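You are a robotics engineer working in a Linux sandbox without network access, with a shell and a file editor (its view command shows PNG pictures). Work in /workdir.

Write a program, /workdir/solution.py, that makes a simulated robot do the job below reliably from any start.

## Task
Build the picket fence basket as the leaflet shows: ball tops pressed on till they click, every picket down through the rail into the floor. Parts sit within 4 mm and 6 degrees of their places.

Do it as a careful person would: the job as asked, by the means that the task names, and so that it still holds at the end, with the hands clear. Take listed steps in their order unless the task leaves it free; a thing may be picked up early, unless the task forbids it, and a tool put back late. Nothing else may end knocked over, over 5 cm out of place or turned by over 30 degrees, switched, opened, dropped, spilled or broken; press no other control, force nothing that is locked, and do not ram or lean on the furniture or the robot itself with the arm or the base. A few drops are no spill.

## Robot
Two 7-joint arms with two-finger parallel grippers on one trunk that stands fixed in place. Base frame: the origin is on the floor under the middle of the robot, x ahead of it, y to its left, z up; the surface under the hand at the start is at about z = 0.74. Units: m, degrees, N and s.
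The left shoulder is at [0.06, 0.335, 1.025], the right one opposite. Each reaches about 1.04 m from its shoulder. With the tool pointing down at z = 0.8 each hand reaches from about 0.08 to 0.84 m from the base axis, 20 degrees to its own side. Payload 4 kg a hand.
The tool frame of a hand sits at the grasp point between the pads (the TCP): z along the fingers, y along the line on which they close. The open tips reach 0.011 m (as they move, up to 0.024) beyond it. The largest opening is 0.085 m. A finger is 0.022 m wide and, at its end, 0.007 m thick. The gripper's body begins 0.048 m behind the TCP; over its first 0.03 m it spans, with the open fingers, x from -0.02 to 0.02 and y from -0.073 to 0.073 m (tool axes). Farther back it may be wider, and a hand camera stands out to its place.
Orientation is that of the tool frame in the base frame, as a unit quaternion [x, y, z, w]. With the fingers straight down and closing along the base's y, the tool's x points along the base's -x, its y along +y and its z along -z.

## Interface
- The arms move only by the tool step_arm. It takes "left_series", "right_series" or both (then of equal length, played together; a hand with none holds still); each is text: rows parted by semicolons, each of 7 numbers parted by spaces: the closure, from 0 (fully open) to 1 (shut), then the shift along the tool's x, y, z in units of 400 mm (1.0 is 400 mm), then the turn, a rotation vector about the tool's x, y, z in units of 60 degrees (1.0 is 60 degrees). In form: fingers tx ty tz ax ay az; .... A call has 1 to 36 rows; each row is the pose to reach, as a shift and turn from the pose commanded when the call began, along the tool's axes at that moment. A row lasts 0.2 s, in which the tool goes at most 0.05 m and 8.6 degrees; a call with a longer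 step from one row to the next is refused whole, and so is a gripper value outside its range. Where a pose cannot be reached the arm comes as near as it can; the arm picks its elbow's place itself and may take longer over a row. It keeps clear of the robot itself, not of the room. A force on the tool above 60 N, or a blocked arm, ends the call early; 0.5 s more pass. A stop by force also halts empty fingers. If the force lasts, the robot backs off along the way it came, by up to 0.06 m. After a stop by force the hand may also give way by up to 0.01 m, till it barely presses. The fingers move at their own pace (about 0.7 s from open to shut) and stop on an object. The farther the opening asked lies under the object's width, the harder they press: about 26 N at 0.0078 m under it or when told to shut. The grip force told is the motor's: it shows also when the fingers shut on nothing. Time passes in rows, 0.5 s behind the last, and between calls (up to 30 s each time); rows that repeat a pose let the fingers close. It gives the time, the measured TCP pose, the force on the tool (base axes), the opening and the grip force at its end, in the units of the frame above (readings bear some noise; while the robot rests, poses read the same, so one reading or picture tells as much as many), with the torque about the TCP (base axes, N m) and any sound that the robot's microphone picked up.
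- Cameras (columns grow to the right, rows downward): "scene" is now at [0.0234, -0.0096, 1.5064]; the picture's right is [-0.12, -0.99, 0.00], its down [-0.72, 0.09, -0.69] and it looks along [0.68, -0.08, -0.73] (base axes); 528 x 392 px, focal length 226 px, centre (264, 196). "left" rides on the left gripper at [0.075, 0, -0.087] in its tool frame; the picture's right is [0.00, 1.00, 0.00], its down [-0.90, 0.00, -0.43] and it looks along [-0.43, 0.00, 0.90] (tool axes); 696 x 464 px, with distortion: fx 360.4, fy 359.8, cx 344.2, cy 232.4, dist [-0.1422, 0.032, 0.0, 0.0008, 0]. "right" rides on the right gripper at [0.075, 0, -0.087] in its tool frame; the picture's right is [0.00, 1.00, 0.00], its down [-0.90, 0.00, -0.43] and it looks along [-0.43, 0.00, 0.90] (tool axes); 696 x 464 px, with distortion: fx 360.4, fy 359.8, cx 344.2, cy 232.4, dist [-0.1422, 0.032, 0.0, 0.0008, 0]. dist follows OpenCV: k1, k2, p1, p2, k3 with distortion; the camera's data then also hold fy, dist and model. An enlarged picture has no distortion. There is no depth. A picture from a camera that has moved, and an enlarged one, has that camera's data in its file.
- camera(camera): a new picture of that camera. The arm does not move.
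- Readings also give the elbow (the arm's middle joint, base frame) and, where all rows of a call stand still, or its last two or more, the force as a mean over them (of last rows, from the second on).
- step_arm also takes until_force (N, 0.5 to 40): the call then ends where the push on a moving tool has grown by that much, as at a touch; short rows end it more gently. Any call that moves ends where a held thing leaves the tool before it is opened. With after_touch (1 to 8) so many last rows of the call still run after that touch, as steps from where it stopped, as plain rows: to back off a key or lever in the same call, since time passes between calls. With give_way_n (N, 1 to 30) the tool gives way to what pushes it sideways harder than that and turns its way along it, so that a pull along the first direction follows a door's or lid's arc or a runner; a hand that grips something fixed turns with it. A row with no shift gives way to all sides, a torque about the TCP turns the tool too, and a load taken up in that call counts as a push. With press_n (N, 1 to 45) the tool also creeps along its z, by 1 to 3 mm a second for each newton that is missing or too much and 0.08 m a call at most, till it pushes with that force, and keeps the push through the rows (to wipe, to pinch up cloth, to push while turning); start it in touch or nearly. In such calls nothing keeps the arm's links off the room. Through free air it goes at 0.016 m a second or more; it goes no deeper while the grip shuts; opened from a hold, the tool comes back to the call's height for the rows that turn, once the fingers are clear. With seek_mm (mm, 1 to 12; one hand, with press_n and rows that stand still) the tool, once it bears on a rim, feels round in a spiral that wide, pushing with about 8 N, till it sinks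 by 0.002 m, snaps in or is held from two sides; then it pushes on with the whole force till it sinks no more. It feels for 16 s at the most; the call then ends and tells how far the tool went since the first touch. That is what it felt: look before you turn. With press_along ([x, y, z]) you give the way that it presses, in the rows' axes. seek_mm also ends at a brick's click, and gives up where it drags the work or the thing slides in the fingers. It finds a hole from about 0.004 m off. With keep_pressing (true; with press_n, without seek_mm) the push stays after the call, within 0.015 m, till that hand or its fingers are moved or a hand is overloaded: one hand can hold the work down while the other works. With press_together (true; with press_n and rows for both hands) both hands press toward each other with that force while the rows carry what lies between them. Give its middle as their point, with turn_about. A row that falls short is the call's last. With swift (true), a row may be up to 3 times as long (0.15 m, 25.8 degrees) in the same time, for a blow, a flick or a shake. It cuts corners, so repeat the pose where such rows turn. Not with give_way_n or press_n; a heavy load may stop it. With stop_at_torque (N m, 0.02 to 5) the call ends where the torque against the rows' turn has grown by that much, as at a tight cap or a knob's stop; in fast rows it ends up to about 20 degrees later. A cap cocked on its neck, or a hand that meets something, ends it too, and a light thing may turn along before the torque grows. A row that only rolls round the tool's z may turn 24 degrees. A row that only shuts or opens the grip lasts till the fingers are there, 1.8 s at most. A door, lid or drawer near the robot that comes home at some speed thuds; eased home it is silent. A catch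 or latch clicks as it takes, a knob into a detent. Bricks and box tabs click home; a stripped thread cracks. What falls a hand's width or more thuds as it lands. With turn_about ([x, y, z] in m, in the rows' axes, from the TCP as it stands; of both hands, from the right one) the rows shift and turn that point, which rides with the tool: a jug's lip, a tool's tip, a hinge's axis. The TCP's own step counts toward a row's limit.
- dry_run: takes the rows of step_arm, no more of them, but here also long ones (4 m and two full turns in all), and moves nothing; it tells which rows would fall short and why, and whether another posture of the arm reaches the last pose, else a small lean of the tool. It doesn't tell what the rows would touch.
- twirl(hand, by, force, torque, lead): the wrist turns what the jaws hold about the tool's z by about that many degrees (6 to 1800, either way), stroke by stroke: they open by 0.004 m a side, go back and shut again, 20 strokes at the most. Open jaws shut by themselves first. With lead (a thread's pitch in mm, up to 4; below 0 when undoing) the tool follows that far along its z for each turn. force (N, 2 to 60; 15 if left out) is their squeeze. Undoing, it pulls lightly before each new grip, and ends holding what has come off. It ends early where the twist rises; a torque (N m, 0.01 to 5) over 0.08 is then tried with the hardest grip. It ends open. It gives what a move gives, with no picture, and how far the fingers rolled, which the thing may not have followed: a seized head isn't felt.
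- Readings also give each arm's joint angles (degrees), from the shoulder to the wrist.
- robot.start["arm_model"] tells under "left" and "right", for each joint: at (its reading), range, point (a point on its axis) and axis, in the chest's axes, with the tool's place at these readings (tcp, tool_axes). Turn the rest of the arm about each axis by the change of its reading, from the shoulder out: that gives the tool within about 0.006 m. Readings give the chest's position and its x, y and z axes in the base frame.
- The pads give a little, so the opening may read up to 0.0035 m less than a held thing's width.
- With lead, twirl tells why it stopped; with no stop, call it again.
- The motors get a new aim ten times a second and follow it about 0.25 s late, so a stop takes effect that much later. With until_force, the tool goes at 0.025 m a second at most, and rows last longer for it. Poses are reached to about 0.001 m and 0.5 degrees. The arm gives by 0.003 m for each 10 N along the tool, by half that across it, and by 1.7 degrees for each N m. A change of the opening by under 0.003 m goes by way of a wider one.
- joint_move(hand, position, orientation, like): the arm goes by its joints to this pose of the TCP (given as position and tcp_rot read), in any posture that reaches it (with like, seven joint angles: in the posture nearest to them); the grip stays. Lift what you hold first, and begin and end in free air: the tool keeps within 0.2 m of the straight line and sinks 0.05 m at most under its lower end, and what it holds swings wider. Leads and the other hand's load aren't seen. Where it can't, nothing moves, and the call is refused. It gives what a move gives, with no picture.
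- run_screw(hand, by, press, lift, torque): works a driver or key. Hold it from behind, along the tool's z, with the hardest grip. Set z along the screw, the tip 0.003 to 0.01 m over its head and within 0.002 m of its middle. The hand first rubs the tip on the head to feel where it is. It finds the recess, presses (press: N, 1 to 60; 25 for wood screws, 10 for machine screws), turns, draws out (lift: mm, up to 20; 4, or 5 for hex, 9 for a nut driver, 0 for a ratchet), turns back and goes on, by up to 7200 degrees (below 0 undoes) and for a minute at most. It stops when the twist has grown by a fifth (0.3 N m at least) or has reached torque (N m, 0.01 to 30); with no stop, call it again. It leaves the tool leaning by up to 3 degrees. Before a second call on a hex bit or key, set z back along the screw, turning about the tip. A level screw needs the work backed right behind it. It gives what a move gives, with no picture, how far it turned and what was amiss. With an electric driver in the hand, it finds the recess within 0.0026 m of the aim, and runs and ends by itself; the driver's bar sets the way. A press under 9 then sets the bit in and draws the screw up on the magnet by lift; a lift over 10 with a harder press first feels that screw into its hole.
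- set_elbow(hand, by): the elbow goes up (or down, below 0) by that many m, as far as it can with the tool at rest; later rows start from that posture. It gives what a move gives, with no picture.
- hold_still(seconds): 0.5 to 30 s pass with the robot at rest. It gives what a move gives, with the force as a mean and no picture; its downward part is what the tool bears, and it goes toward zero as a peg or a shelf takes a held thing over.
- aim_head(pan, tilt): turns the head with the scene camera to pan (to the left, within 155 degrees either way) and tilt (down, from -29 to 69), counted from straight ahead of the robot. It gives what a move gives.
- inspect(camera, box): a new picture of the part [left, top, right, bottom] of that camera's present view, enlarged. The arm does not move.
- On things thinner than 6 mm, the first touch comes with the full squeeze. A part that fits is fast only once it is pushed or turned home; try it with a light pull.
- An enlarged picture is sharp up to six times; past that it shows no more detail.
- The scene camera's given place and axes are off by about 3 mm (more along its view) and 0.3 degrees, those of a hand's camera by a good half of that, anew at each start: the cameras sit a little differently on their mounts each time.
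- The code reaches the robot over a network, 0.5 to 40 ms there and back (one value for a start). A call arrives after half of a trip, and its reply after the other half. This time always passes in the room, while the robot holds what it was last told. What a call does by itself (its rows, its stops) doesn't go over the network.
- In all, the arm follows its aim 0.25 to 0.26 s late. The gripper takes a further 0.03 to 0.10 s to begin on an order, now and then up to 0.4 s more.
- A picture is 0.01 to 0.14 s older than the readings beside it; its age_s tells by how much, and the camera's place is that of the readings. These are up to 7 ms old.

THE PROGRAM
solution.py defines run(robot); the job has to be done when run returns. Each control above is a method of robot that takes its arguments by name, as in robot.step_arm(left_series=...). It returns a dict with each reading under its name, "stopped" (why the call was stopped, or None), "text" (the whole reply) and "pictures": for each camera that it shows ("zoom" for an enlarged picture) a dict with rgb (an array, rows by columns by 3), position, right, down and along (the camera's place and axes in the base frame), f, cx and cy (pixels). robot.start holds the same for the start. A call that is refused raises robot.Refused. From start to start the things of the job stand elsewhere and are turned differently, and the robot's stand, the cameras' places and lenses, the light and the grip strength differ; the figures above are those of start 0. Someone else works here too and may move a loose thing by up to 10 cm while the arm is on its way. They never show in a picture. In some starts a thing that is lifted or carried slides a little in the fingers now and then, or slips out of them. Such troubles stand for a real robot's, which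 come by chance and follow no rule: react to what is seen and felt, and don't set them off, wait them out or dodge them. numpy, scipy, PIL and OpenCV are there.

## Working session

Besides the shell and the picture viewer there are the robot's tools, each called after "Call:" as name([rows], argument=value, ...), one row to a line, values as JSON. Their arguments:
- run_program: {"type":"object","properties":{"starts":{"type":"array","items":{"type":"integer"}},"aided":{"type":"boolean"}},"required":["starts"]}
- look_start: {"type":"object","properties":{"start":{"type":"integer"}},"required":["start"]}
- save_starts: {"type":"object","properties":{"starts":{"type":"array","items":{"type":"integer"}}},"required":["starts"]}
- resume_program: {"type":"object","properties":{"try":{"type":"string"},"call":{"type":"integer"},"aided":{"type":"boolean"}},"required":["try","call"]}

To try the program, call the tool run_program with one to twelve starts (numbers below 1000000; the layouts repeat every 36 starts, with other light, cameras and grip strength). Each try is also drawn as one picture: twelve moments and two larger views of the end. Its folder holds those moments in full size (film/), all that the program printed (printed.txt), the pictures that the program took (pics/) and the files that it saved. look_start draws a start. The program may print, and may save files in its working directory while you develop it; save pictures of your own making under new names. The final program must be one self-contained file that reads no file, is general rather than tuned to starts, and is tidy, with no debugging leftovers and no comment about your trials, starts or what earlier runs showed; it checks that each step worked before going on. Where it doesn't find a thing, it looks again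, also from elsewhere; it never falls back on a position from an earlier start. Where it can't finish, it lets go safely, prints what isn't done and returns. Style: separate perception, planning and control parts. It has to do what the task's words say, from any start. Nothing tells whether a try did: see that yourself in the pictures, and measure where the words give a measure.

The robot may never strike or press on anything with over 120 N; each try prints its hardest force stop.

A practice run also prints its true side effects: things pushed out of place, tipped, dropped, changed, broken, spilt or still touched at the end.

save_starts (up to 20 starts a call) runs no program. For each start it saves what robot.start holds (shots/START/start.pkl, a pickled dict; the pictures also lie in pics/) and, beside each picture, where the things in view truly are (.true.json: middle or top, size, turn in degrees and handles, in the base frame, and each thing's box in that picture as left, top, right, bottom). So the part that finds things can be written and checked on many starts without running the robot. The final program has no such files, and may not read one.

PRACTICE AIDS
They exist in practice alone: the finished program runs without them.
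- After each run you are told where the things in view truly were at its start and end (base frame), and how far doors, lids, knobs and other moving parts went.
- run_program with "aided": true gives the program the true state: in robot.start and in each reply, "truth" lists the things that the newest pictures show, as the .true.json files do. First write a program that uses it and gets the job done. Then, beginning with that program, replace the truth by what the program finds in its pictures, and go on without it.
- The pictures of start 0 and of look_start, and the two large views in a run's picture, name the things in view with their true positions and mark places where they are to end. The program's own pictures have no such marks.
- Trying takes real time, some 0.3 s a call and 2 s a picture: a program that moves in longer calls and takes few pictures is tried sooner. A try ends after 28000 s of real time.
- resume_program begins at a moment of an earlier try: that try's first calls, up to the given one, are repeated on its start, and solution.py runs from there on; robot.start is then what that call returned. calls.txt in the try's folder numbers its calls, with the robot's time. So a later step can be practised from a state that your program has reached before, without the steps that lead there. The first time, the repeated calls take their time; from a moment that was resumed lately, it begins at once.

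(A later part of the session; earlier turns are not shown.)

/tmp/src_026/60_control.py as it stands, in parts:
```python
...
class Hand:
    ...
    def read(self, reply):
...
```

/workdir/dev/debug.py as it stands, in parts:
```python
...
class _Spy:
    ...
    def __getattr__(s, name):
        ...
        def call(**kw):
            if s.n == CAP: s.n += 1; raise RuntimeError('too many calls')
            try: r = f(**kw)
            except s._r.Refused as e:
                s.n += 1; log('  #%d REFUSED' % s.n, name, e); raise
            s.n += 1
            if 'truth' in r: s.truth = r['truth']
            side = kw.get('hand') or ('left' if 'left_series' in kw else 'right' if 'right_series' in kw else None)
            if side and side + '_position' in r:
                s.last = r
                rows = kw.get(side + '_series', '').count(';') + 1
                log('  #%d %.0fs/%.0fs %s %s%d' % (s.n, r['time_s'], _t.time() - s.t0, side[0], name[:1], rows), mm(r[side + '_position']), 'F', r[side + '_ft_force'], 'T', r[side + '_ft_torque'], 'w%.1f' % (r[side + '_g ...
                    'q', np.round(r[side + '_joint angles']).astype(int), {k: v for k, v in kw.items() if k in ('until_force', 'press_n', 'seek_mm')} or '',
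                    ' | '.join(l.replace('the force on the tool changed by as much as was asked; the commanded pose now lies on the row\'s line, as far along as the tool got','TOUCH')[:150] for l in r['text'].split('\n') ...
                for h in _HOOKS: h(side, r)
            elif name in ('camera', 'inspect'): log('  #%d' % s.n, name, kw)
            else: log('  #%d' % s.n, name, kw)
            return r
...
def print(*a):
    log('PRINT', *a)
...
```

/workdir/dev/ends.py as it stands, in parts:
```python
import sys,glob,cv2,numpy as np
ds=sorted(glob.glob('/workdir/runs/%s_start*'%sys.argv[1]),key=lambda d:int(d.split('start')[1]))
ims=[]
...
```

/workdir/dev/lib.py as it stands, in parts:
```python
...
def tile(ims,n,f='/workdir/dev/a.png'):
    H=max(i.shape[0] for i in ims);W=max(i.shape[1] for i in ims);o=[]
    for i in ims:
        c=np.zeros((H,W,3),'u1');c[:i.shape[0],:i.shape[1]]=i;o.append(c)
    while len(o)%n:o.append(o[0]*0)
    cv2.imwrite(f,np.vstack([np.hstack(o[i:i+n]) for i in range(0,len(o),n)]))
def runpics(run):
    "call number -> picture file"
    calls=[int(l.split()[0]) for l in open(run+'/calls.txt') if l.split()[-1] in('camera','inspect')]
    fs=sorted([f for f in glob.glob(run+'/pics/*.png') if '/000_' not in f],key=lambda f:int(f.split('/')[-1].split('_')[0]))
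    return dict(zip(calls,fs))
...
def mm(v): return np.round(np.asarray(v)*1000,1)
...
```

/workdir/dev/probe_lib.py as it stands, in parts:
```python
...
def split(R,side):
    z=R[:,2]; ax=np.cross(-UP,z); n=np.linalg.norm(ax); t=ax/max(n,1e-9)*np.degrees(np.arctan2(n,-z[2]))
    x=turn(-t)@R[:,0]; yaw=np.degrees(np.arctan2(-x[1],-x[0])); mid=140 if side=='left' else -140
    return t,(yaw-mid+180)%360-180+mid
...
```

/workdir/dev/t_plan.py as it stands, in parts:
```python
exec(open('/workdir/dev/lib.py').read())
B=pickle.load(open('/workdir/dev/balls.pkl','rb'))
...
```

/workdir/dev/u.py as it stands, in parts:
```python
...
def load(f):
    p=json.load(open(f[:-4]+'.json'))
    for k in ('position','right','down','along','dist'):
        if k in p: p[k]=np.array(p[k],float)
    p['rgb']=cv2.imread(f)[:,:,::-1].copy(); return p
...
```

View /workdir/dev/a.png

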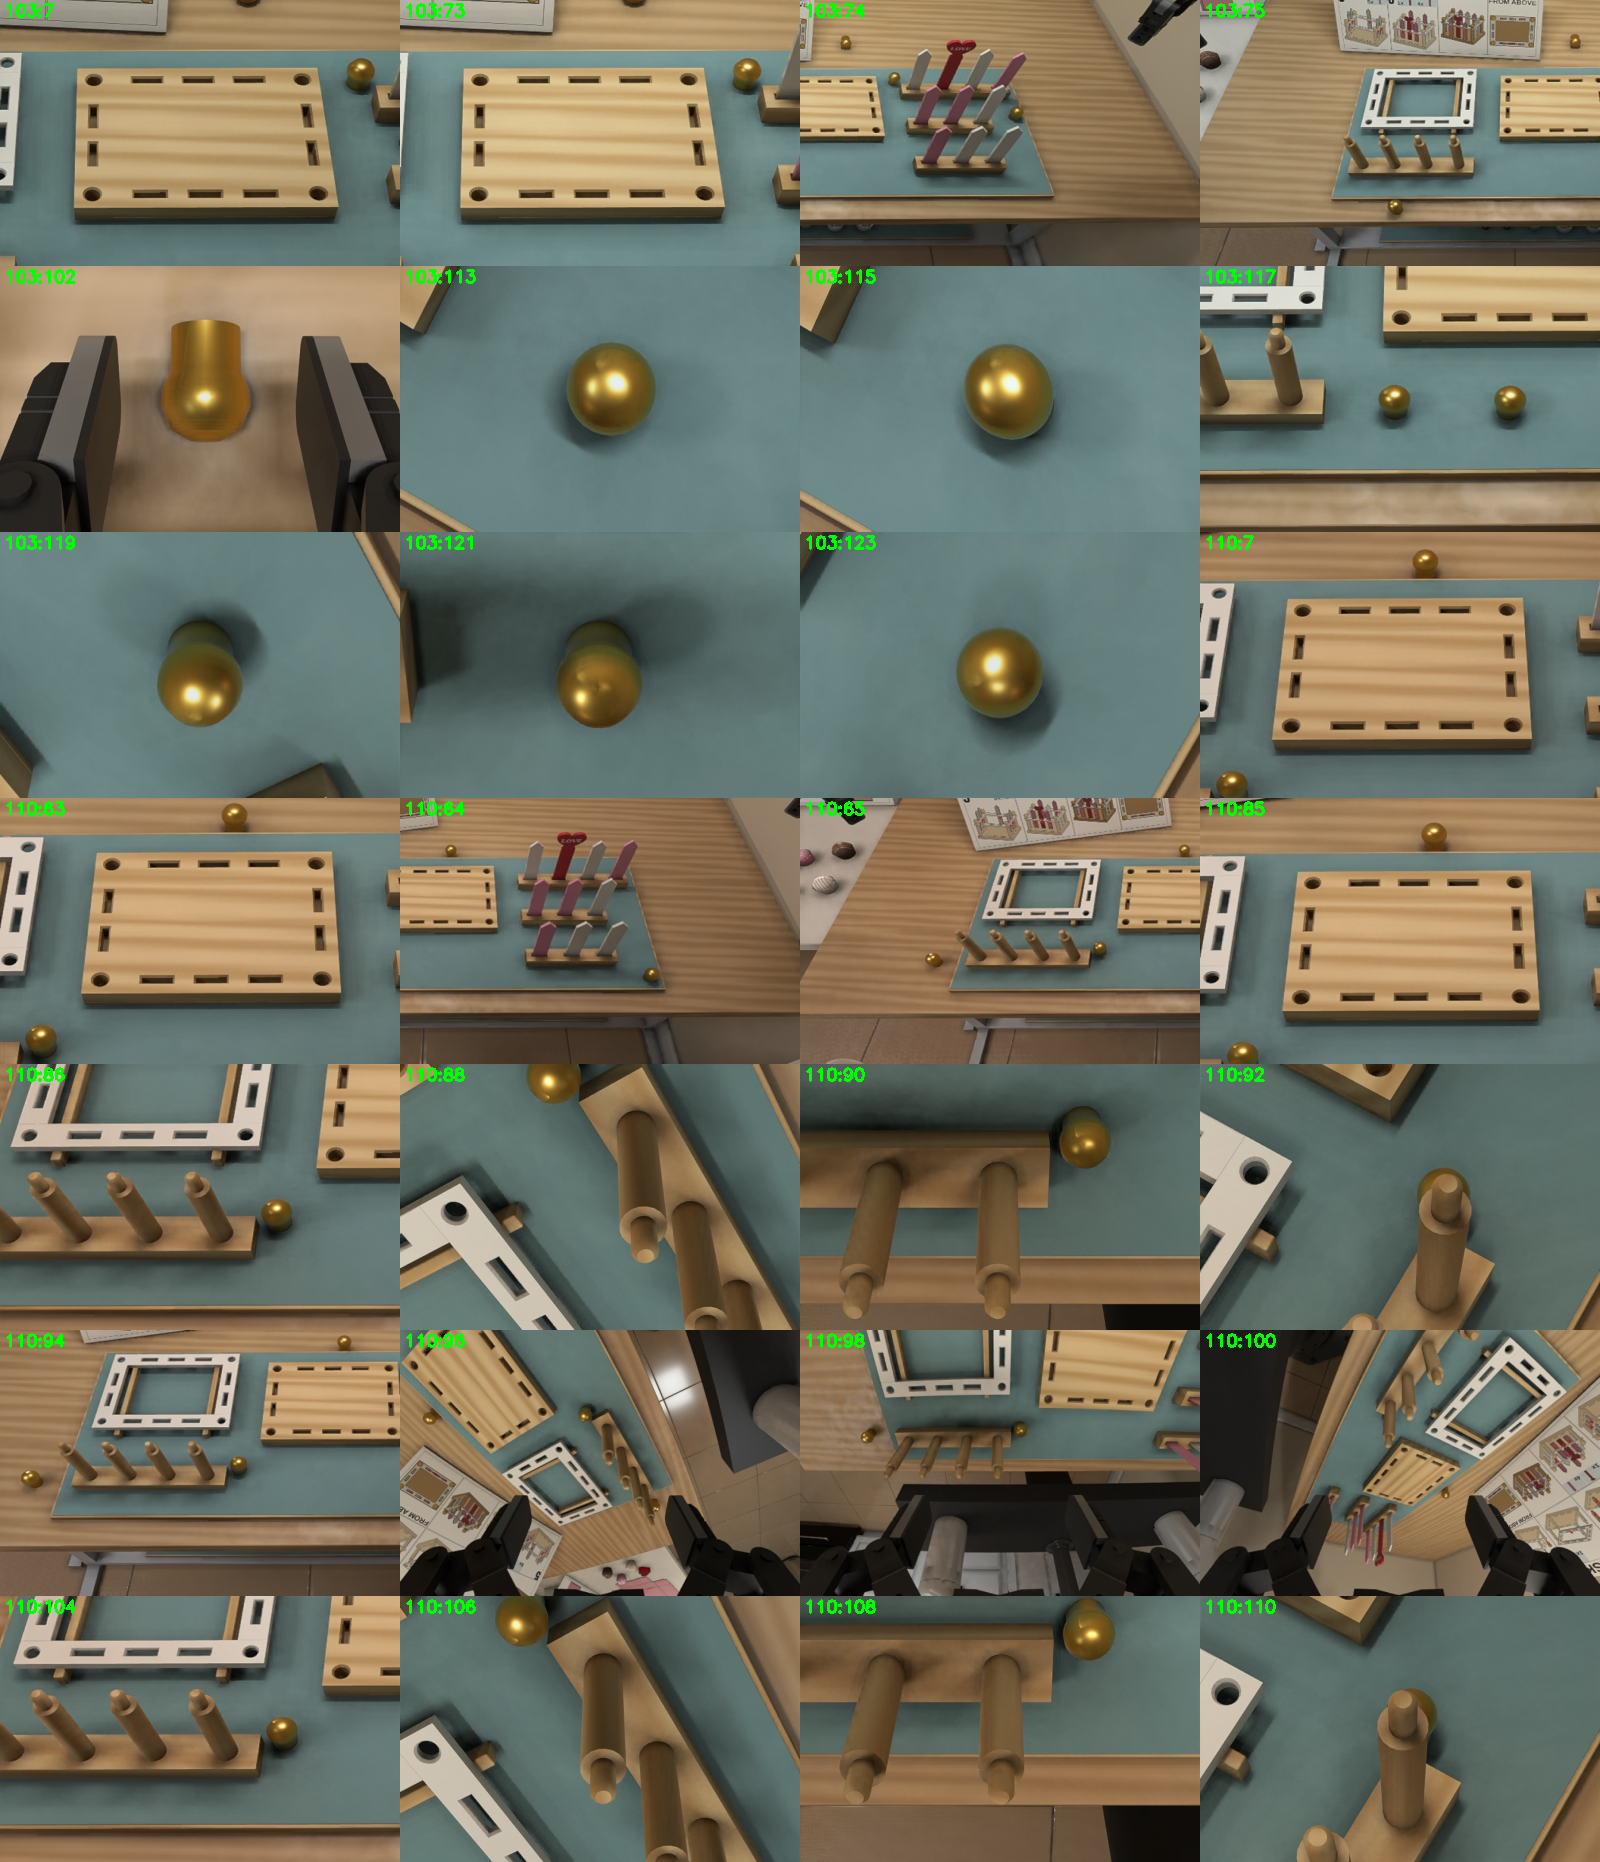

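Call:
run_program(starts=[103,110], aided=true)

```text
start 103: the program ran to its end; ended at 464 s after 218 calls; force stops 0; side effects: pf post is still touched; picture: runs/029_start103/film.png
truly, at the start (base frame, m): fence rail middle [0.57, 0.18, 0.77], turned -90.0 degrees; fence post middle [0.41, 0.261, 0.813], turned -90.0 degrees; fence post middle [0.41, 0.207, 0.813], turned -90.0 degrees; fence post middle [0.41, 0.153, 0.813], turned -90.0 degrees; fence post middle [0.41, 0.099, 0.813], turned -90.0 degrees; fence picket middle [0.502, -0.295, 0.822], turned -90.0 degrees; heart picket middle [0.591, -0.295, 0.836], turned -90.0 degrees; fence picket middle [0.412, -0.24, 0.822], turned -90.0 degrees; fence picket middle [0.502, -0.24, 0.822], turned -90.0 degrees; fence picket middle [0.592, -0.24, 0.822], turned -90.0 degrees; fence picket middle [0.592, -0.405, 0.822], turned -90.0 degrees; fence picket middle [0.412, -0.35, 0.822], turned -90.0 degrees; fence picket middle [0.502, -0.35, 0.822], turned -90.0 degrees; fence picket middle [0.592, -0.35, 0.822], turned -90.0 degrees; fence picket middle [0.412, -0.295, 0.822], turned -90.0 degrees; ball top middle [0.753, -0.123, 0.751], turned -117.0 degrees
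truly, at the end (base frame, m): fence rail middle [0.57, 0.18, 0.77], turned -90.0 degrees; fence post middle [0.41, 0.261, 0.813], turned -90.0 degrees; fence post middle [0.614, 0.02, 0.815], turned -92.0 degrees; fence post middle [0.49, -0.151, 0.835], turned -107.0 degrees; fence post middle [0.615, -0.156, 0.815], turned -75.0 degrees; fence picket middle [0.5, -0.295, 0.822], turned -90.0 degrees; heart picket middle [0.59, -0.295, 0.836], turned -90.0 degrees; fence picket middle [0.41, -0.239, 0.822], turned -90.0 degrees; fence picket middle [0.5, -0.24, 0.822], turned -90.0 degrees; fence picket middle [0.592, -0.24, 0.822], turned -90.0 degrees; fence picket middle [0.593, -0.404, 0.822], turned -90.0 degrees; fence picket middle [0.412, -0.349, 0.822], turned -90.0 degrees; fence picket middle [0.5, -0.35, 0.822], turned -90.0 degrees; fence picket middle [0.59, -0.35, 0.822], turned -90.0 degrees; fence picket middle [0.412, -0.294, 0.822], turned -90.0 degrees; ball top middle [0.406, 0.023, 0.767], turned 177.0 degrees
ls')
                             ^^^^^^^^^^^^^^^^^^^^^^^^^^^^^^^^^^^^
RuntimeError: too many calls

start 110: the program ran to its end; ended at 472 s after 218 calls; force stops 0; side effects: none; picture: runs/029_start110/film.png
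truly, at the start (base frame, m): fence rail middle [0.52, 0.28, 0.77], turned -90.0 degrees; fence post middle [0.36, 0.361, 0.813], turned -90.0 degrees; fence post middle [0.36, 0.307, 0.813], turned -90.0 degrees; fence post middle [0.36, 0.253, 0.813], turned -90.0 degrees; fence post middle [0.36, 0.199, 0.813], turned -90.0 degrees; fence picket middle [0.452, -0.195, 0.822], turned -90.0 degrees; heart picket middle [0.541, -0.195, 0.836], turned -90.0 degrees; fence picket middle [0.362, -0.14, 0.822], turned -90.0 degrees; fence picket middle [0.452, -0.14, 0.822], turned -90.0 degrees; fence picket middle [0.542, -0.14, 0.822], turned -90.0 degrees; fence picket middle [0.542, -0.305, 0.822], turned -90.0 degrees; fence picket middle [0.362, -0.25, 0.822], turned -90.0 degrees; fence picket middle [0.452, -0.25, 0.822], turned -90.0 degrees; fence picket middle [0.542, -0.25, 0.822], turned -90.0 degrees; fence picket middle [0.362, -0.195, 0.822], turned -90.0 degrees; ball top middle [0.362, 0.451, 0.755], turned 12.0 degrees
truly, at the end (base frame, m): fence rail middle [0.52, 0.28, 0.77], turned -90.0 degrees; fence post middle [0.36, 0.361, 0.813], turned -90.0 degrees; fence post middle [0.36, 0.307, 0.813], turned -90.0 degrees; fence post middle [0.36, 0.253, 0.813], turned -90.0 degrees; fence post middle [0.408, 0.252, 0.761], turned -29.0 degrees; fence picket middle [0.452, -0.195, 0.822], turned -90.0 degrees; heart picket middle [0.54, -0.195, 0.836], turned -90.0 degrees; fence picket middle [0.362, -0.14, 0.822], turned -90.0 degrees; fence picket middle [0.452, -0.14, 0.822], turned -90.0 degrees; fence picket middle [0.542, -0.14, 0.822], turned -90.0 degrees; fence picket middle [0.543, -0.305, 0.822], turned -90.0 degrees; fence picket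 middle [0.362, -0.25, 0.822], turned -90.0 degrees; fence picket middle [0.452, -0.25, 0.822], turned -90.0 degrees; fence picket middle [0.542, -0.25, 0.822], turned -90.0 degrees; fence picket middle [0.362, -0.195, 0.822], turned -90.0 degrees; ball top middle [0.362, 0.451, 0.755], turned 12.0 degrees
ls')
                             ^^^^^^^^^^^^^^^^^^^^^^^^^^^^^^^^^^^^
RuntimeError: too many calls
```

```bash
cd /workdir && for s in 103 110; do echo == $s; grep -h "^kit\|TRAY\|MAT\|PLAN\|PUT\|PRINT\|EXAMINE\|GAUGE\|HOLD\|pusher" runs/029_start$s/log.txt | cut -c1-150; done; echo; grep -n "PLAN post" runs/029_start103/log.txt; awk '/PLAN post/{n++} n>=1' runs/029_start103/log.txt | grep "TRUE\|PECK" | head -30 | cut -c1-120; grep -h "MAT\|TRAY" runs/02[456]_start*/log.txt | grep -B1 MAT | head -50
```

```text
== 103
kit [550.3 -70.  772.1] -0.09158316091039846
PLAN ball top 24.0 PUSH right [ -25.1 -188.3    0. ] with pink picket lean 16 in [ 0.  0. -0.]
pusher early 0.3 True
PUT pink picket 0 0.9 0.9 0
TRAY [-0.4  9.4  0. ] 0.33
MAT [0.3 8.2 0. ] 0.36 0.87
PLAN ball top 6.8 right -> [-145.    0.] step 0 tilt 0; 2.9+0.8 lean 22 22 g [  4.6   0.  -11.1] way 0
PLAN ball top 13.9 right -> [-145.   85.] step 0 tilt 0; 4.6+5.7 lean 37 45 g [ 3.5  0.  -3.5] way 0
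PLAN post 1.0 left -> [ 64. -88.] step 2 tilt 0; 0.4+0.4 lean 15 15 g [-0.  -3.1 62.8] way 0
PUT post 2 0.2 0.2 0
PLAN post 0.0 left -> [64. 88.] step 2 tilt 0; 0.0+0.0 lean 0 0 g [ 0.  0. 60.] way 0
GAUGE -0.1
PUT post 2 0.1 0.1 0
TRAY [0.6 1.  0. ] 0.21
MAT [0.1 0.1 0. ] -0.02 0.88
PLAN post 1.0 left -> [-64. -88.] step 2 tilt 0; 0.0+0.0 lean 0 0 g [ 0.  0. 60.] way 0
GAUGE -0.3
== 110
kit [500.2  30.  771.6] -0.0711828464164671
PLAN ball top 20.1 PUSH right [ -0.1 -60.    0. ] with pink picket lean 16 in [ 0.  0. -0.]
pusher early -0.5 True
PUT pink picket 0 -0.1 -0.1 0
TRAY [18.5  0.1  0. ] 0.11
MAT [17.  -0.8  0. ] 0.11 0.75
PLAN post 1.0 left -> [ 64. -88.] step 2 tilt 0; 0.0+0.0 lean 0 0 g [ 0.  0. 60.] way 0
PRINT Setback: the hand met something on its way.
TRAY [-0.  0.  0.] -0.00
EXAMINE post [-137.   171.6   40.1] tilt 5.5 slant 0.04 share 0.37 paint 0.50
EXAMINE post [-156.9  169.8   40.8] tilt 0.1 slant 0.00 share 0.69 paint 1.00
PLAN post 0.2 left -> [-64.  88.] step 2 tilt 0; 0.1+0.1 lean 8 8 g [ 0.   1.6 61.4] way 0
GAUGE -0.2
PRINT Setback: the post doesn't go in.
TRAY [ 0.1 -0.1  0. ] -0.00
HOLD post [ 0.  -7.5 15.7] [ 0.0229  0.     -0.    ] 0.38596491228070173
PUT post 0 14.9 14.9 0
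TRAY [ 0.1 -0.1  0. ] -0.00
EXAMINE post [-140.2  170.8   43.6] tilt 176.5 slant -0.04 share 0.22 paint 0.56

192:PLAN post 1.0 left -> [ 64. -88.] step 2 tilt 0; 0.4+0.4 lean 15 15 g [-0.  -3.1 62.8] way 0
214:PLAN post 0.0 left -> [64. 88.] step 2 tilt 0; 0.0+0.0 lean 0 0 g [ 0.  0. 60.] way 0
327:PLAN post 1.0 left -> [-64. -88.] step 2 tilt 0; 0.0+0.0 lean 0 0 g [ 0.  0. 60.] way 0
        TRUE fence post [7.3 0.5 1.6] base [-0.5 -7.5  0.4] tilt 0 yaw -90.0 model 0.3 0.3
        TRUE fence post [7.  0.1 1.8] base [ 1.8 -7.   0.1] tilt 1 yaw -75.0 model 0.1 15.2
        TRUE fence post [ 7.3 -0.1  1.9] base [ 2.1 -7.2  0.1] tilt 1 yaw -75.0 model 0.1 15.2
        TRUE fence post [6.6 0.3 2.1] base [ 1.6 -6.8 -0.3] tilt 1 yaw -75.0 model 0.2 15.2
PECK [0. 0. 0.] short 0.2
        TRUE fence post [ 6.1 -0.4  0.4] base [ 3.4 -5.  -0.3] tilt 1 yaw -91.0 model 0.4 30.3
        TRUE fence post [ 6.7  0.2 -0.4] base [ 3.2 -5.9  0.4] tilt 1 yaw -91.0 model 0.2 30.3
        TRUE fence post [6.6 0.3 0.5] base [ 3.  -5.9 -0.5] tilt 1 yaw -91.0 model 0.2 30.3
        TRUE fence post [ 5.9  0.4 -0.4] base [ 2.6 -5.3  0.5] tilt 1 yaw -91.0 model 0.7 30.1
PECK [0. 0. 0.] short 12.4
        TRUE fence post [ 6.3 -0.4 -0.6] base [ 3.5 -5.3  0.6] tilt 1 yaw -91.0 model 0.3 30.2
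        TRUE fence post [ 6.1 -0.5  0.3] base [ 3.5 -5.  -0.3] tilt 1 yaw -91.0 model 0.3 30.2
        TRUE fence post [6.7 0.5 0.2] base [ 2.9 -6.1 -0.2] tilt 1 yaw -91.0 model 0.3 30.2
PECK [1. 0. 0.] short 15.1
        TRUE fence post [6.7 0.4 0.3] base [ 3.  -6.  -0.3] tilt 1 yaw -91.0 model 0.3 30.2
        TRUE fence post [6.5 0.3 0.4] base [ 3.  -5.8 -0.4] tilt 1 yaw -91.0 model 0.3 30.2
        TRUE fence post [ 5.7  0.1 -0.2] base [ 2.8 -5.   0.2] tilt 0 yaw -91.0 model 0.3 30.2
PECK [-1.  0.  0.] short 14.7
        TRUE fence post [ 6.  -0.4 -0.4] base [ 3.3 -5.   0.4] tilt 0 yaw -91.0 model 0.3 30.2
        TRUE fence post [ 6.  -0.1 -0.4] base [ 3.1 -5.2  0.4] tilt 0 yaw -91.0 model 0.3 30.2
        TRUE fence post [ 6.  -0.3  0.1] base [ 3.3 -5.1 -0.1] tilt 0 yaw -91.0 model 0.3 30.2
PECK [0. 1. 0.] short 15.0
        TRUE fence post [6.8 0.  0.4] base [ 3.4 -5.9 -0.4] tilt 0 yaw -91.0 model 0.3 30.2
        TRUE fence post [6.7 0.1 0.2] base [ 3.3 -5.9 -0.2] tilt 0 yaw -91.0 model 0.3 30.2
        TRUE fence post [6.6 0.1 0.1] base [ 3.2 -5.7 -0.1] tilt 0 yaw -91.0 model 0.3 30.2
PECK [-0. -1.  0.] short 15.0
        TRUE fence post [ 6.9 -0.3  0.2] base [ 3.7 -5.8 -0.2] tilt 0 yaw -91.0 model 0.3 30.2
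        TRUE fence post [ 6.8  0.7 -0.4] base [ 2.8 -6.2  0.4] tilt 0 yaw -91.0 model 0.3 30.2
        TRUE fence post [ 7.1 -0.   0.3] base [ 3.6 -6.2 -0.3] tilt 0 yaw -91.0 model 0.3 30.2
        TRUE fence post [5.9 0.3 0. ] base [ 2.7 -5.3 -0. ] tilt 0 yaw -91.0 model 0.3 30.2
TRAY [1.  0.4 0. ] 0.35
MAT [-0.3 -0.1  0. ] 0.00 0.99
--
TRAY [0.4 0.3 0. ] 0.28
MAT [-0.2 -0.1  0. ] 0.02 1.00
```

```bash
cd /workdir && cat src/58_bench.py
```

```text
@dataclass(eq=False)
class Place:
    """Where a part may go: in the floor's frame for a step of the leaflet, else in the kit's.

    mouths: the heights over it at which the part must find a hole.
    """
    shape: Shape
    pose: np.ndarray
    mouths: tuple = ()
    colour: str = ""
    step: int = 0

    @property
    def grade(self):
        """The least grade of grasp with which a part can be put here."""
        return FITTING if self.step else FIRM if tilt_of(self.pose) < 5 else ROUGH

    def __str__(self):
        x, y, _ = origin(self.pose) * 1000
        return f"{self.colour} {self.shape.name} at ({x:.0f}, {y:.0f}) mm from the floor's middle".strip()


@dataclass(eq=False)
class Part:
    """A part with its last known pose.

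    state: 'known', 'unsure' (to be measured), 'lost' (to be searched for) or 'missing' (searched for in vain).
    vetted: whether it was considered, since it came to lie there, if it has to be moved out of the way.
    """
    shape: Shape
    pose: np.ndarray
    colour: str = ""
    state: str = "known"
    place: Place = None
    vetted: bool = False
    attempts: int = 0
    detours: int = 0
    failed_grasps: tuple = ()

    def __str__(self):
        return f"{self.colour} {self.shape.name}".strip()

    @property
    def paint(self):
        return self.colour or ("wood" if self.shape is POST else "white")

    @property
    def middle(self):
        return carry(self.pose, self.shape.middle)

    @property
    def points(self):
        return carry(self.pose, shape_points(self.shape, 0.004))

    @property
    def some_points(self):
        points = shape_points(self.shape, 0.004)
        return carry(self.pose, points[np.random.default_rng(0).permutation(len(points))[:24]])

    @property
    def fitted(self):
        return self.place is not None and self.place.step > 0

    def put(self, pose, state="known", place=None):
        self.pose, self.state, self.place, self.vetted = pose, state, place, False

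    def doubt(self):
        self.put(self.pose, "unsure")


def leaflet_places():
    pin_top = POST_SEAT + POST.top
    return ([Place(POST, shift(x, y, POST_SEAT), (-POST_SEAT,), step=2) for x, y in HOLES]
            + [Place(RAIL, shift(0, 0, RAIL_SEAT), (pin_top - RAIL_SEAT,), step=3)]
            + [Place(BALL, shift(x, y, BALL_SEAT), (pin_top - BALL_SEAT - BALL.foot,), step=4) for x, y in HOLES]
            + [Place(HEART if colour == "red" else PICKET, shift(x, y, PICKET_SEAT) @ turn(angle * EZ),
                     (RAIL_SEAT + RAIL_THICKNESS - PICKET_SEAT, -PICKET_SEAT), colour, 5 if colour == "white" else 6)
               for colour, x, y, angle in PICKET_PLACES])


def holders(shape):
    """Places on the tray where a part can wait in the attitude in which it is fitted."""
    if shape is BALL:
        spots = [(-0.145, y) for y in (0, -0.045, 0.045, -0.085, 0.085)] + [(0, 0.25)]
        return [Place(BALL, shift(x, y, MAT_Z - BALL.foot)) for x, y in spots]
    if shape is RAIL:
        return [Place(RAIL, shift(RAIL_REST))]
    if shape is POST:
        return [Place(POST, shift(socket), (0.021,)) for socket in POST_SOCKETS]
    return [Place(shape, shift(socket), (0.023,)) for socket in PICKET_SOCKETS]


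def beds(shape):
    """Places on the mat where a fallen part can be laid down, to be taken up in a better grip."""
    height, tilt = (BALL_RADIUS, BALL_LYING_TILT) if shape is BALL else (0.009, 90)
    middle = 0 * EZ if shape is BALL else shape.middle
    spots = [(-0.155, y, heading) for y in (0, -0.05, 0.05) for heading in (90, 270, 60, 120, 240, 300)]
    spots += [(0, 0.25, heading) for heading in (0, 180, 30, 150, 210, 330)]
    return [Place(shape, tipped((x, y, MAT_Z + height), heading, tilt) @ shift(-middle))
            for x, y, heading in spots if shape is not RAIL]


def open_spots(shape):
    """Places with no holder where a part can be stood."""
    return [Place(shape, shift(x, y, MAT_Z - shape.foot) @ turn(90 * (shape is not RAIL) * EZ))
            for x, y in ((0.02, 0.25), (-0.145, 0), (-0.145, -0.06), (-0.145, 0.06))]


class Bench(Site):
    """What is known of the things on the bench."""

    def __init__(self):
        super().__init__()
        self.parts, self.places = [], leaflet_places()
        self.shaken = False

    def standing(self, *without):
        return [part for part in self.parts if part.state in ("known", "unsure") and part not in without]

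    def strays(self, *without):
        return [part for part in self.standing(*without) if part.place is None]

    def loose(self, shape, colour=""):
        return [part for part in self.standing() if part.shape is shape and part.colour == colour and not part.fitted]

    def open_places(self):
        return [place for place in self.places if all(part.place is not place for part in self.parts)]

    def solids(self, *without):
        return [(part.shape, part.pose) for part in self.standing(*without)]

    def relief(self, *without):
        return Relief(self, self.solids(*without))

    def pose_of(self, place):
        return (self.floor if place.step else self.kit) @ place.pose

    def free(self, places, part):
        """Those of the places that nothing but this part stands in or close to."""
        relief, points = self.relief(part), shape_points(part.shape, 0.003)
        entries = [raised(self.pose_of(place), max(place.mouths, default=0) + 0.002) for place in places]
        return [place for place, entry in zip(places, entries) if relief.clearance(entry, points) >= 0.007]

    def strays_near(self, points, reach, *without):
        tree = KDTree(points)
        return [other for other in self.strays(*without) if tree.query(other.points)[0].min() < reach]

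    def strays_over(self, part, pose):
        """The stray things that a part would touch on its way straight up from this pose."""
        return self.strays_near(swept(carry(pose, shape_points(part.shape, 0.004)), 0.1 * EZ), 0.004, part)

    def has_room_for(self, part, pose):
        """Whether a part at this pose would neither stick in something nor hug another part all along."""
        relief, core = self.relief(part), carry(pose, cutout(part.shape)[1])
        distances = relief.tree.query(core)[0]
        inside = np.any([shape.contains(carry(inverse(other), core)) for shape, other in relief.parts], 0)
        return (np.mean(inside & (distances < 0.01)) + relief.sunk_share(part.shape, pose) < 0.35
                and np.mean(distances < 0.0065) < 0.7)

    def settle(self, part, pose):
        """Records a part's measured pose, squared up with the socket or the level that it rests on."""
        shape, middle, tilt = part.shape, carry(pose, part.shape.middle), tilt_of(pose)
        for place in holders(shape) + self.open_places():
            off = np.linalg.norm(middle - carry(self.pose_of(place), shape.middle))
            suits = place.shape is shape and place.mouths and place.colour in ("", part.colour)
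            if suits and tilt < (1.5 if shape is RAIL else 5) and off < (0.003 if place.step else 0.004):
                return part.put(self.pose_of(place), place=place)
        if shape is POST or (shape in (PICKET, HEART) and tilt > 30 and abs(pose[2, 1]) < 0.12):
            sunk = Relief(self).ground_at(middle) + (shape.thickness / 2 or shape.half_width(0.05)) - middle[2]
            if abs(tilt - 90) < 2 and abs(sunk) < 0.002:
                middle, tilt = middle + sunk * EZ, 90
            pose = tipped(middle, heading_of(pose), tilt) @ shift(-shape.middle)
        part.put(pose)

    def move(self, kit, floor):
        """Records new poses of the tray and the floor, and so of the parts that sit in them."""
        for part in self.parts:
            if part.place:
                part.pose = (floor @ inverse(self.floor) if part.fitted else kit @ inverse(self.kit)) @ part.pose
        self.kit, self.floor = kit, floor

    def resting(self, ball):
        """A ball top's measured pose, set down on the level that it is nearest to."""
        rise = BALL_RESTS[round(tilt_of(ball), 1)]
        levels = Relief(self).ground_at(origin(ball) + edge_circle(0 * EZ, 0.003, 1)[:, 0]) + rise
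        change = min(levels - origin(ball)[2], key=lambda change: abs(change - 0.002))
        return raised(ball, change) if -0.005 < change < 0.009 else ball
```

```bash
cd /workdir && cat > /tmp/j.py <<'E'
exec(open('/workdir/dev/lib.py').read())
for run in ('029_start103','029_start110'):
    R=runpics('/workdir/runs/'+run)
    for k,f in R.items():
        j=json.load(open(f.replace('.png','.json')))
        if j['position'][2]>1.4: print(run,k,f.split('/')[-1],{a:(np.round(b,4).tolist() if a in('position','right','down','along','f','cx','cy') else None) for a,b in j.items() if a in('position','along','f','cx','cy')})
E
python /tmp/j.py | cut -c1-220; grep -n "'scene'" runs/029_start110/log.txt | head; cat runs/029_start110/pics/009_zoom.json | head -c 900
```

```text
029_start103 6 008_scene.png {'position': [0.0161, -0.0001, 1.4953], 'along': [0.573, -0.0004, -0.8195], 'f': 245.3, 'cx': 264.0, 'cy': 196.0}
029_start103 7 009_zoom.png {'position': [0.0161, -0.0001, 1.4953], 'along': [0.573, -0.0003, -0.8195], 'f': 1471.6, 'cx': 168.0, 'cy': 235.0}
029_start103 22 029_scene.png {'position': [0.0161, -0.0001, 1.4953], 'along': [0.573, -0.0004, -0.8195], 'f': 245.3, 'cx': 264.0, 'cy': 196.0}
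029_start103 23 030_zoom.png {'position': [0.0161, -0.0001, 1.4953], 'along': [0.573, -0.0004, -0.8195], 'f': 1281.9, 'cx': -214.2, 'cy': 235.2}
029_start103 24 031_zoom.png {'position': [0.0161, -0.0001, 1.4953], 'along': [0.573, -0.0004, -0.8195], 'f': 632.5, 'cx': -9.4, 'cy': 170.2}
029_start103 25 032_zoom.png {'position': [0.0161, -0.0001, 1.4953], 'along': [0.573, -0.0004, -0.8195], 'f': 636.7, 'cx': 425.0, 'cy': 171.3}
029_start103 36 047_zoom.png {'position': [0.0161, -0.0001, 1.4953], 'along': [0.573, -0.0004, -0.8195], 'f': 1471.6, 'cx': 96.0, 'cy': 457.0}
029_start103 73 094_zoom.png {'position': [0.0161, -0.0001, 1.4953], 'along': [0.573, -0.0004, -0.8195], 'f': 1471.6, 'cx': 150.0, 'cy': 235.0}
029_start103 74 095_zoom.png {'position': [0.0161, -0.0001, 1.4953], 'along': [0.573, -0.0004, -0.8195], 'f': 632.5, 'cx': -9.4, 'cy': 170.2}
029_start103 75 096_zoom.png {'position': [0.0161, -0.0001, 1.4953], 'along': [0.573, -0.0004, -0.8195], 'f': 636.7, 'cx': 425.0, 'cy': 171.3}
029_start103 81 102_zoom.png {'position': [0.0161, -0.0001, 1.4953], 'along': [0.573, -0.0004, -0.8195], 'f': 1471.6, 'cx': -438.0, 'cy': 205.0}
029_start103 117 144_zoom.png {'position': [0.0161, -0.0001, 1.4953], 'along': [0.573, -0.0004, -0.8195], 'f': 1471.6, 'cx': 312.0, 'cy': 25.0}
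029_start103 172 205_zoom.png {'position': [0.0161, -0.0001, 1.4953], 'along': [0.573, -0.0003, -0.8195], 'f': 1471.6, 'cx': 168.0, 'cy': 235.0}
029_start103 173 206_zoom.png {'position': [0.0161, -0.0001, 1.4953], 'along': [0.573, -0.0003, -0.8195], 'f': 634.8, 'cx': -2.6, 'cy': 171.4}
029_start103 174 207_zoom.png {'position': [0.0161, -0.0001, 1.4953], 'along': [0.573, -0.0003, -0.8195], 'f': 637.9, 'cx': 431.8, 'cy': 170.0}
029_start103 216 251_scene.png {'position': [0.0161, -0.0001, 1.4953], 'along': [0.573, -0.0003, -0.8195], 'f': 245.3, 'cx': 264.0, 'cy': 196.0}
029_start110 6 008_scene.png {'position': [0.0162, 0.0, 1.4954], 'along': [0.5741, 0.0001, -0.8188], 'f': 233.6, 'cx': 264.0, 'cy': 196.0}
029_start110 7 009_zoom.png {'position': [0.0162, 0.0, 1.4954], 'along': [0.5741, 0.0, -0.8188], 'f': 1387.2, 'cx': 311.5, 'cy': 184.1}
029_start110 22 030_scene.png {'position': [0.0162, 0.0, 1.4954], 'along': [0.5741, 0.0, -0.8188], 'f': 233.6, 'cx': 264.0, 'cy': 196.0}
029_start110 23 031_zoom.png {'position': [0.0162, 0.0, 1.4954], 'along': [0.5741, 0.0, -0.8188], 'f': 1204.7, 'cx': -55.8, 'cy': 165.1}
029_start110 24 032_zoom.png {'position': [0.0162, 0.0, 1.4954], 'along': [0.5741, 0.0, -0.8188], 'f': 610.4, 'cx': 74.5, 'cy': 138.5}
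029_start110 25 033_zoom.png {'position': [0.0162, 0.0, 1.4954], 'along': [0.5741, 0.0, -0.8188], 'f': 613.5, 'cx': 512.2, 'cy': 139.5}
029_start110 63 082_zoom.png {'position': [0.0162, 0.0, 1.4954], 'along': [0.5741, 0.0, -0.8188], 'f': 1387.2, 'cx': 317.5, 'cy': 166.3}
029_start110 64 083_zoom.png {'position': [0.0162, 0.0, 1.4954], 'along': [0.5741, 0.0, -0.8188], 'f': 610.4, 'cx': 74.5, 'cy': 138.5}
029_start110 65 084_zoom.png {'position': [0.0162, 0.0, 1.4954], 'along': [0.5741, 0.0, -0.8188], 'f': 613.5, 'cx': 512.2, 'cy': 139.5}
029_start110 71 091_zoom.png {'position': [0.0162, 0.0, 1.4954], 'along': [0.5741, 0.0, -0.8188], 'f': 1401.4, 'cx': -318.0, 'cy': -101.0}
029_start110 85 109_zoom.png {'position': [0.0162, 0.0, 1.4954], 'along': [0.5741, 0.0001, -0.8188], 'f': 1387.2, 'cx': 317.5, 'cy': 190.1}
029_start110 86 110_zoom.png {'position': [0.0162, 0.0, 1.4954], 'along': [0.5741, 0.0, -0.8188], 'f': 1401.4, 'cx': 636.0, 'cy': 31.0}
029_start110 94 119_zoom.png {'position': [0.0162, 0.0, 1.4954], 'along': [0.5741, 0.0, -0.8188], 'f': 769.4, 'cx': 461.6, 'cy': 92.2}
029_start110 104 131_zoom.png {'position': [0.0162, 0.0, 1.4954], 'along': [0.5741, 0.0, -0.8188], 'f': 775.6, 'cx': 571.2, 'cy': 99.7}
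029_start110 113 141_zoom.png {'position': [0.0162, 0.0, 1.4954], 'along': [0.5741, 0.0, -0.8188], 'f': 769.4, 'cx': 295.3, 'cy': 102.1}
029_start110 122 152_zoom.png {'position': [0.0162, 0.0, 1.4954], 'along': [0.5741, 0.0, -0.8188], 'f': 1401.4, 'cx': 642.0, 'cy': 7.0}
029_start110 193 227_zoom.png {'position': [0.0162, 0.0, 1.4954], 'along': [0.5741, 0.0, -0.8188], 'f': 1387.2, 'cx': 317.5, 'cy': 190.1}
029_start110 195 230_zoom.png {'position': [0.0162, 0.0, 1.4954], 'along': [0.5741, 0.0, -0.8188], 'f': 1271.3, 'cx': 680.4, 'cy': 196.0}
029_start110 207 242_zoom.png {'position': [0.0162, 0.0, 1.4954], 'along': [0.5741, 0.0, -0.8188], 'f': 1387.2, 'cx': 317.5, 'cy': 190.1}
029_start110 208 243_zoom.png {'position': [0.0162, 0.0, 1.4954], 'along': [0.5741, 0.0, -0.8188], 'f': 1401.4, 'cx': 636.0, 'cy': 31.0}
029_start110 216 252_scene.png {'position': [0.0162, 0.0, 1.4954], 'along': [0.5741, 0.0, -0.8188], 'f': 233.6, 'cx': 264.0, 'cy': 196.0}
6:  #6 camera {'camera': 'scene'}
7:  #7 inspect {'camera': 'scene', 'box': [212, 165, 300, 231]}
23:  #22 camera {'camera': 'scene'}
24:  #23 inspect {'camera': 'scene', 'box': [275, 164, 377, 240]}
25:  #24 inspect {'camera': 'scene', 'box': [236, 143, 437, 293]}
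26:  #25 inspect {'camera': 'scene', 'box': [69, 143, 270, 292]}
97:  #63 inspect {'camera': 'scene', 'box': [211, 168, 299, 234]}
99:  #64 inspect {'camera': 'scene', 'box': [236, 143, 437, 293]}
100:  #65 inspect {'camera': 'scene', 'box': [69, 143, 270, 292]}
109:  #71 inspect {'camera': 'scene', 'box': [317, 213, 405, 278]}
{"position": [0.0162, 0.0, 1.4954], "right": [0.0001, -1.0, 0.0], "down": [-0.8188, -0.0001, -0.5741], "along": [0.5741, 0.0, -0.8188], "f": 1387.2, "cx": 311.5, "cy": 184.1, "age_s": 0.035}
```

```bash
cd /workdir && cat > /tmp/j.py <<'E'
exec(open('/workdir/dev/lib.py').read())
def g(f): return cv2.imread(f,0).astype('f4')
def pc(a,b):
    w=cv2.createHanningWindow(a.shape[::-1],cv2.CV_32F); return np.round(cv2.phaseCorrelate(a.copy(),b.copy(),w)[0],2)
ims=[]
for run,prs in (('029_start103',[(6,22),(24,74),(25,75),(22,216)]),('029_start110',[(6,22),(24,64),(25,65),(22,216)])):
    R=runpics('/workdir/runs/'+run)
    for a,b in prs:
        A,B=g(R[a]),g(R[b]); print(run,a,b,pc(A,B))
        if a!=25: ims.append(np.dstack([A,A,B]).astype('u1'))
tile(ims,3)
for run in sorted(glob.glob('/workdir/runs/02[5678]_start*')):
    F=sorted(glob.glob(run+'/film/*.png'))
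    I=[g(f) for f in F]; h,w=I[0].shape
    s=[pc(I[1],i) for i in I[2:]]
    print(run[14:],I[0].shape,' '.join('%s:%.0f,%.0f'%(f.split('_')[-1][:-4],*x) for f,x in zip(F[2:],s) if np.abs(x).max()>.7))
E
python /tmp/j.py | cut -c1-220
```

```text
029_start103 6 22 [-0.02 -0.02]
029_start103 24 74 [-0.06  0.07]
029_start103 25 75 [-0.01 -0.  ]
029_start103 22 216 [-0.09  0.12]
029_start110 6 22 [0.02 0.04]
029_start110 24 64 [0.02 0.04]
029_start110 25 65 [-0.01 -0.01]
029_start110 22 216 [ 0.   -0.01]
025_start62 (400, 640) 
025_start63 (400, 640) 
025_start66 (400, 640) 
025_start67 (400, 640) 
025_start68 (400, 640) 
025_start69 (400, 640) 
025_start70 (400, 640) 
025_start71 (400, 640) 
025_start72 (400, 640) 
025_start73 (400, 640) 
025_start74 (400, 640) 
025_start75 (400, 640) 
026_start76 (400, 640) 
026_start77 (400, 640) 
026_start78 (400, 640) 
026_start79 (400, 640) 
026_start80 (400, 640) 
026_start81 (400, 640) 
026_start82 (400, 640) 
026_start83 (400, 640) 
026_start84 (400, 640) 
026_start85 (400, 640) 
026_start86 (400, 640) 
026_start87 (400, 640) 
027_start88 (400, 640) 
027_start89 (400, 640) 
027_start90 (400, 640) 
027_start91 (400, 640) 
027_start92 (400, 640) 
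027_start93 (400, 640) 
027_start94 (400, 640) 
027_start95 (400, 640) 
027_start96 (400, 640) 
027_start97 (400, 640) 
027_start98 (400, 640) 
027_start99 (400, 640) 
028_start100 (400, 640) 
028_start101 (400, 640) 
028_start102 (400, 640) 
028_start103 (400, 640) 
028_start104 (400, 640) 
028_start105 (400, 640) 
028_start106 (400, 640) 
028_start107 (400, 640) 
028_start108 (400, 640) 
028_start109 (400, 640) 
028_start110 (400, 640) 
028_start111 (400, 640) 
```

View /workdir/dev/a.png

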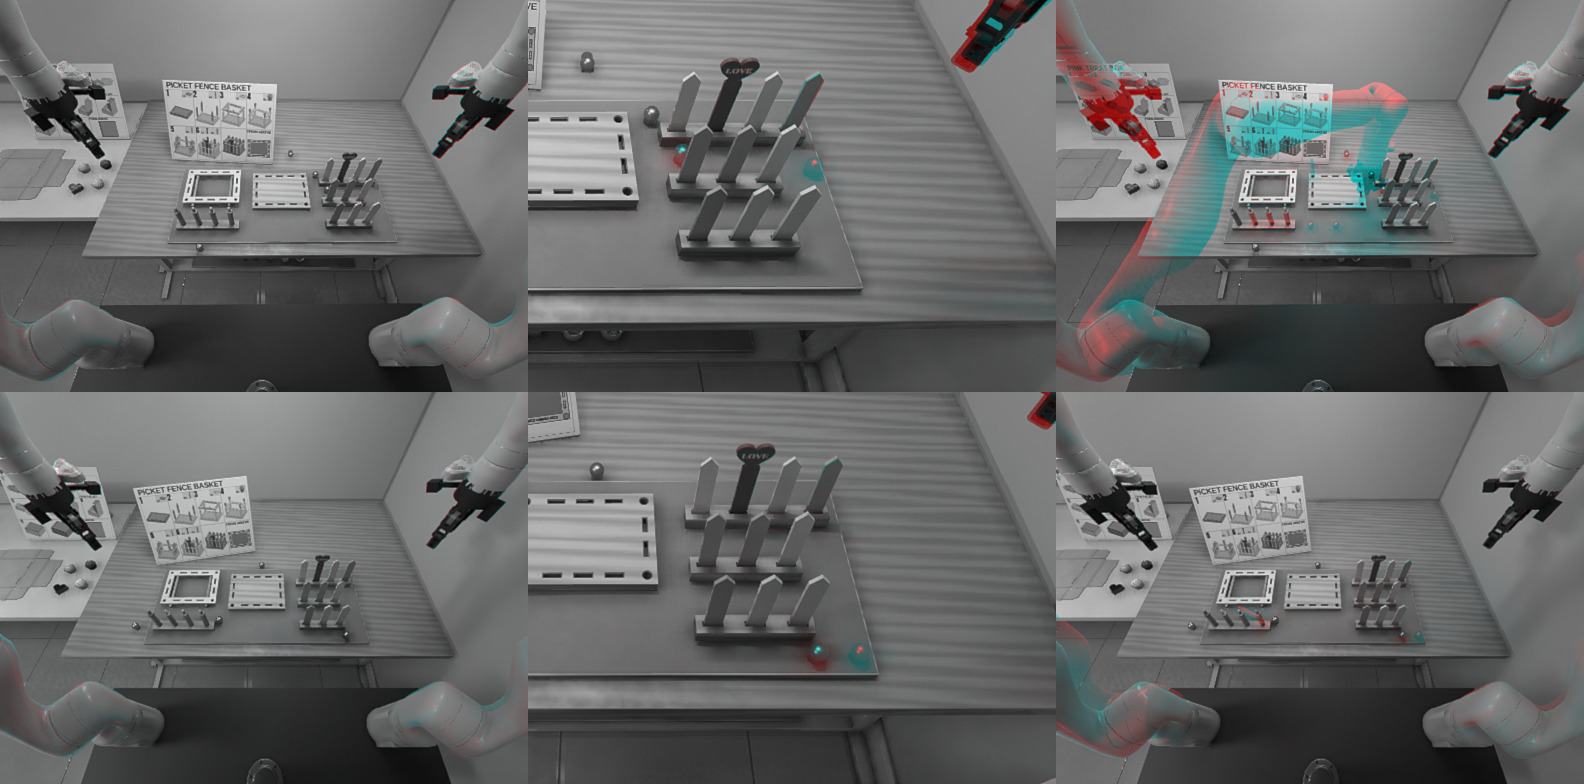

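```bash
cd /workdir && cat dev/u.py | head -20; cat > /tmp/j.py <<'E'
exec(open('/workdir/dev/lib.py').read())
for run in ('029_start103','029_start110'):
    d=pickle.load(open(sorted(glob.glob('/workdir/runs/%s/*plan.pkl'%run))[0],'rb'))[0]
    print(run,{k:(mm(v[0][:3]),v[0][3:]) for k,v in d['cams'].items()})
E
python /tmp/j.py
```

```text
import json,cv2,numpy as np
def load(f):
    p=json.load(open(f[:-4]+'.json'))
    for k in ('position','right','down','along','dist'):
        if k in p: p[k]=np.array(p[k],float)
    p['rgb']=cv2.imread(f)[:,:,::-1].copy(); return p
def project(pic,P):
    d=np.asarray(P,float)-pic['position']; z=d@pic['along']; x=d@pic['right']/z; y=d@pic['down']/z
    if 'dist' in pic:
        k1,k2,p1,p2,k3=pic['dist']; r2=x*x+y*y; k=1+k1*r2+k2*r2*r2+k3*r2**3
        x,y=x*k+2*p1*x*y+p2*(r2+2*x*x),y*k+p1*(r2+2*y*y)+2*p2*x*y
    return np.stack([pic['cx']+pic['f']*x,pic['cy']+pic.get('fy',pic['f'])*y],-1)
def ortho(pic,o,a,b,ra,rb,res,grid=10,gain=1):
    A=np.arange(ra[0],ra[1],res);B=np.arange(rb[0],rb[1],res)
    P=np.array(o)+(A[None,:,None]*np.array(a)+B[:,None,None]*np.array(b))/1000
    uv=project(pic,P).astype('f4')-0.5
    im=cv2.remap(pic['rgb'][:,:,::-1].copy(),uv[...,0],uv[...,1],cv2.INTER_CUBIC)
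    im=np.clip(im*float(gain),0,255).astype('u1')
    ov=im.copy()
    for g in range(int(np.ceil(ra[0]/grid))*grid,int(ra[1]),grid):
029_start103 {'scene': (array([0., 0., 0.]), array([0., 0., 0.])), 'left': (array([ 0.9, -0.8, -1.6]), array([0.081, 0.022, 0.028])), 'right': (array([-1.5,  1.2,  3.2]), array([-0.099, -0.04 , -0.036]))}
029_start110 {'scene': (array([-1.4, -1.7,  3.5]), array([ 0.164, -0.161,  0.088])), 'left': (array([-0.1, -1.4, -4.2]), array([ 0.091, -0.08 ,  0.015])), 'right': (array([-0.2, -2. , -2.6]), array([ 0.071, -0.021,  0.018]))}
```

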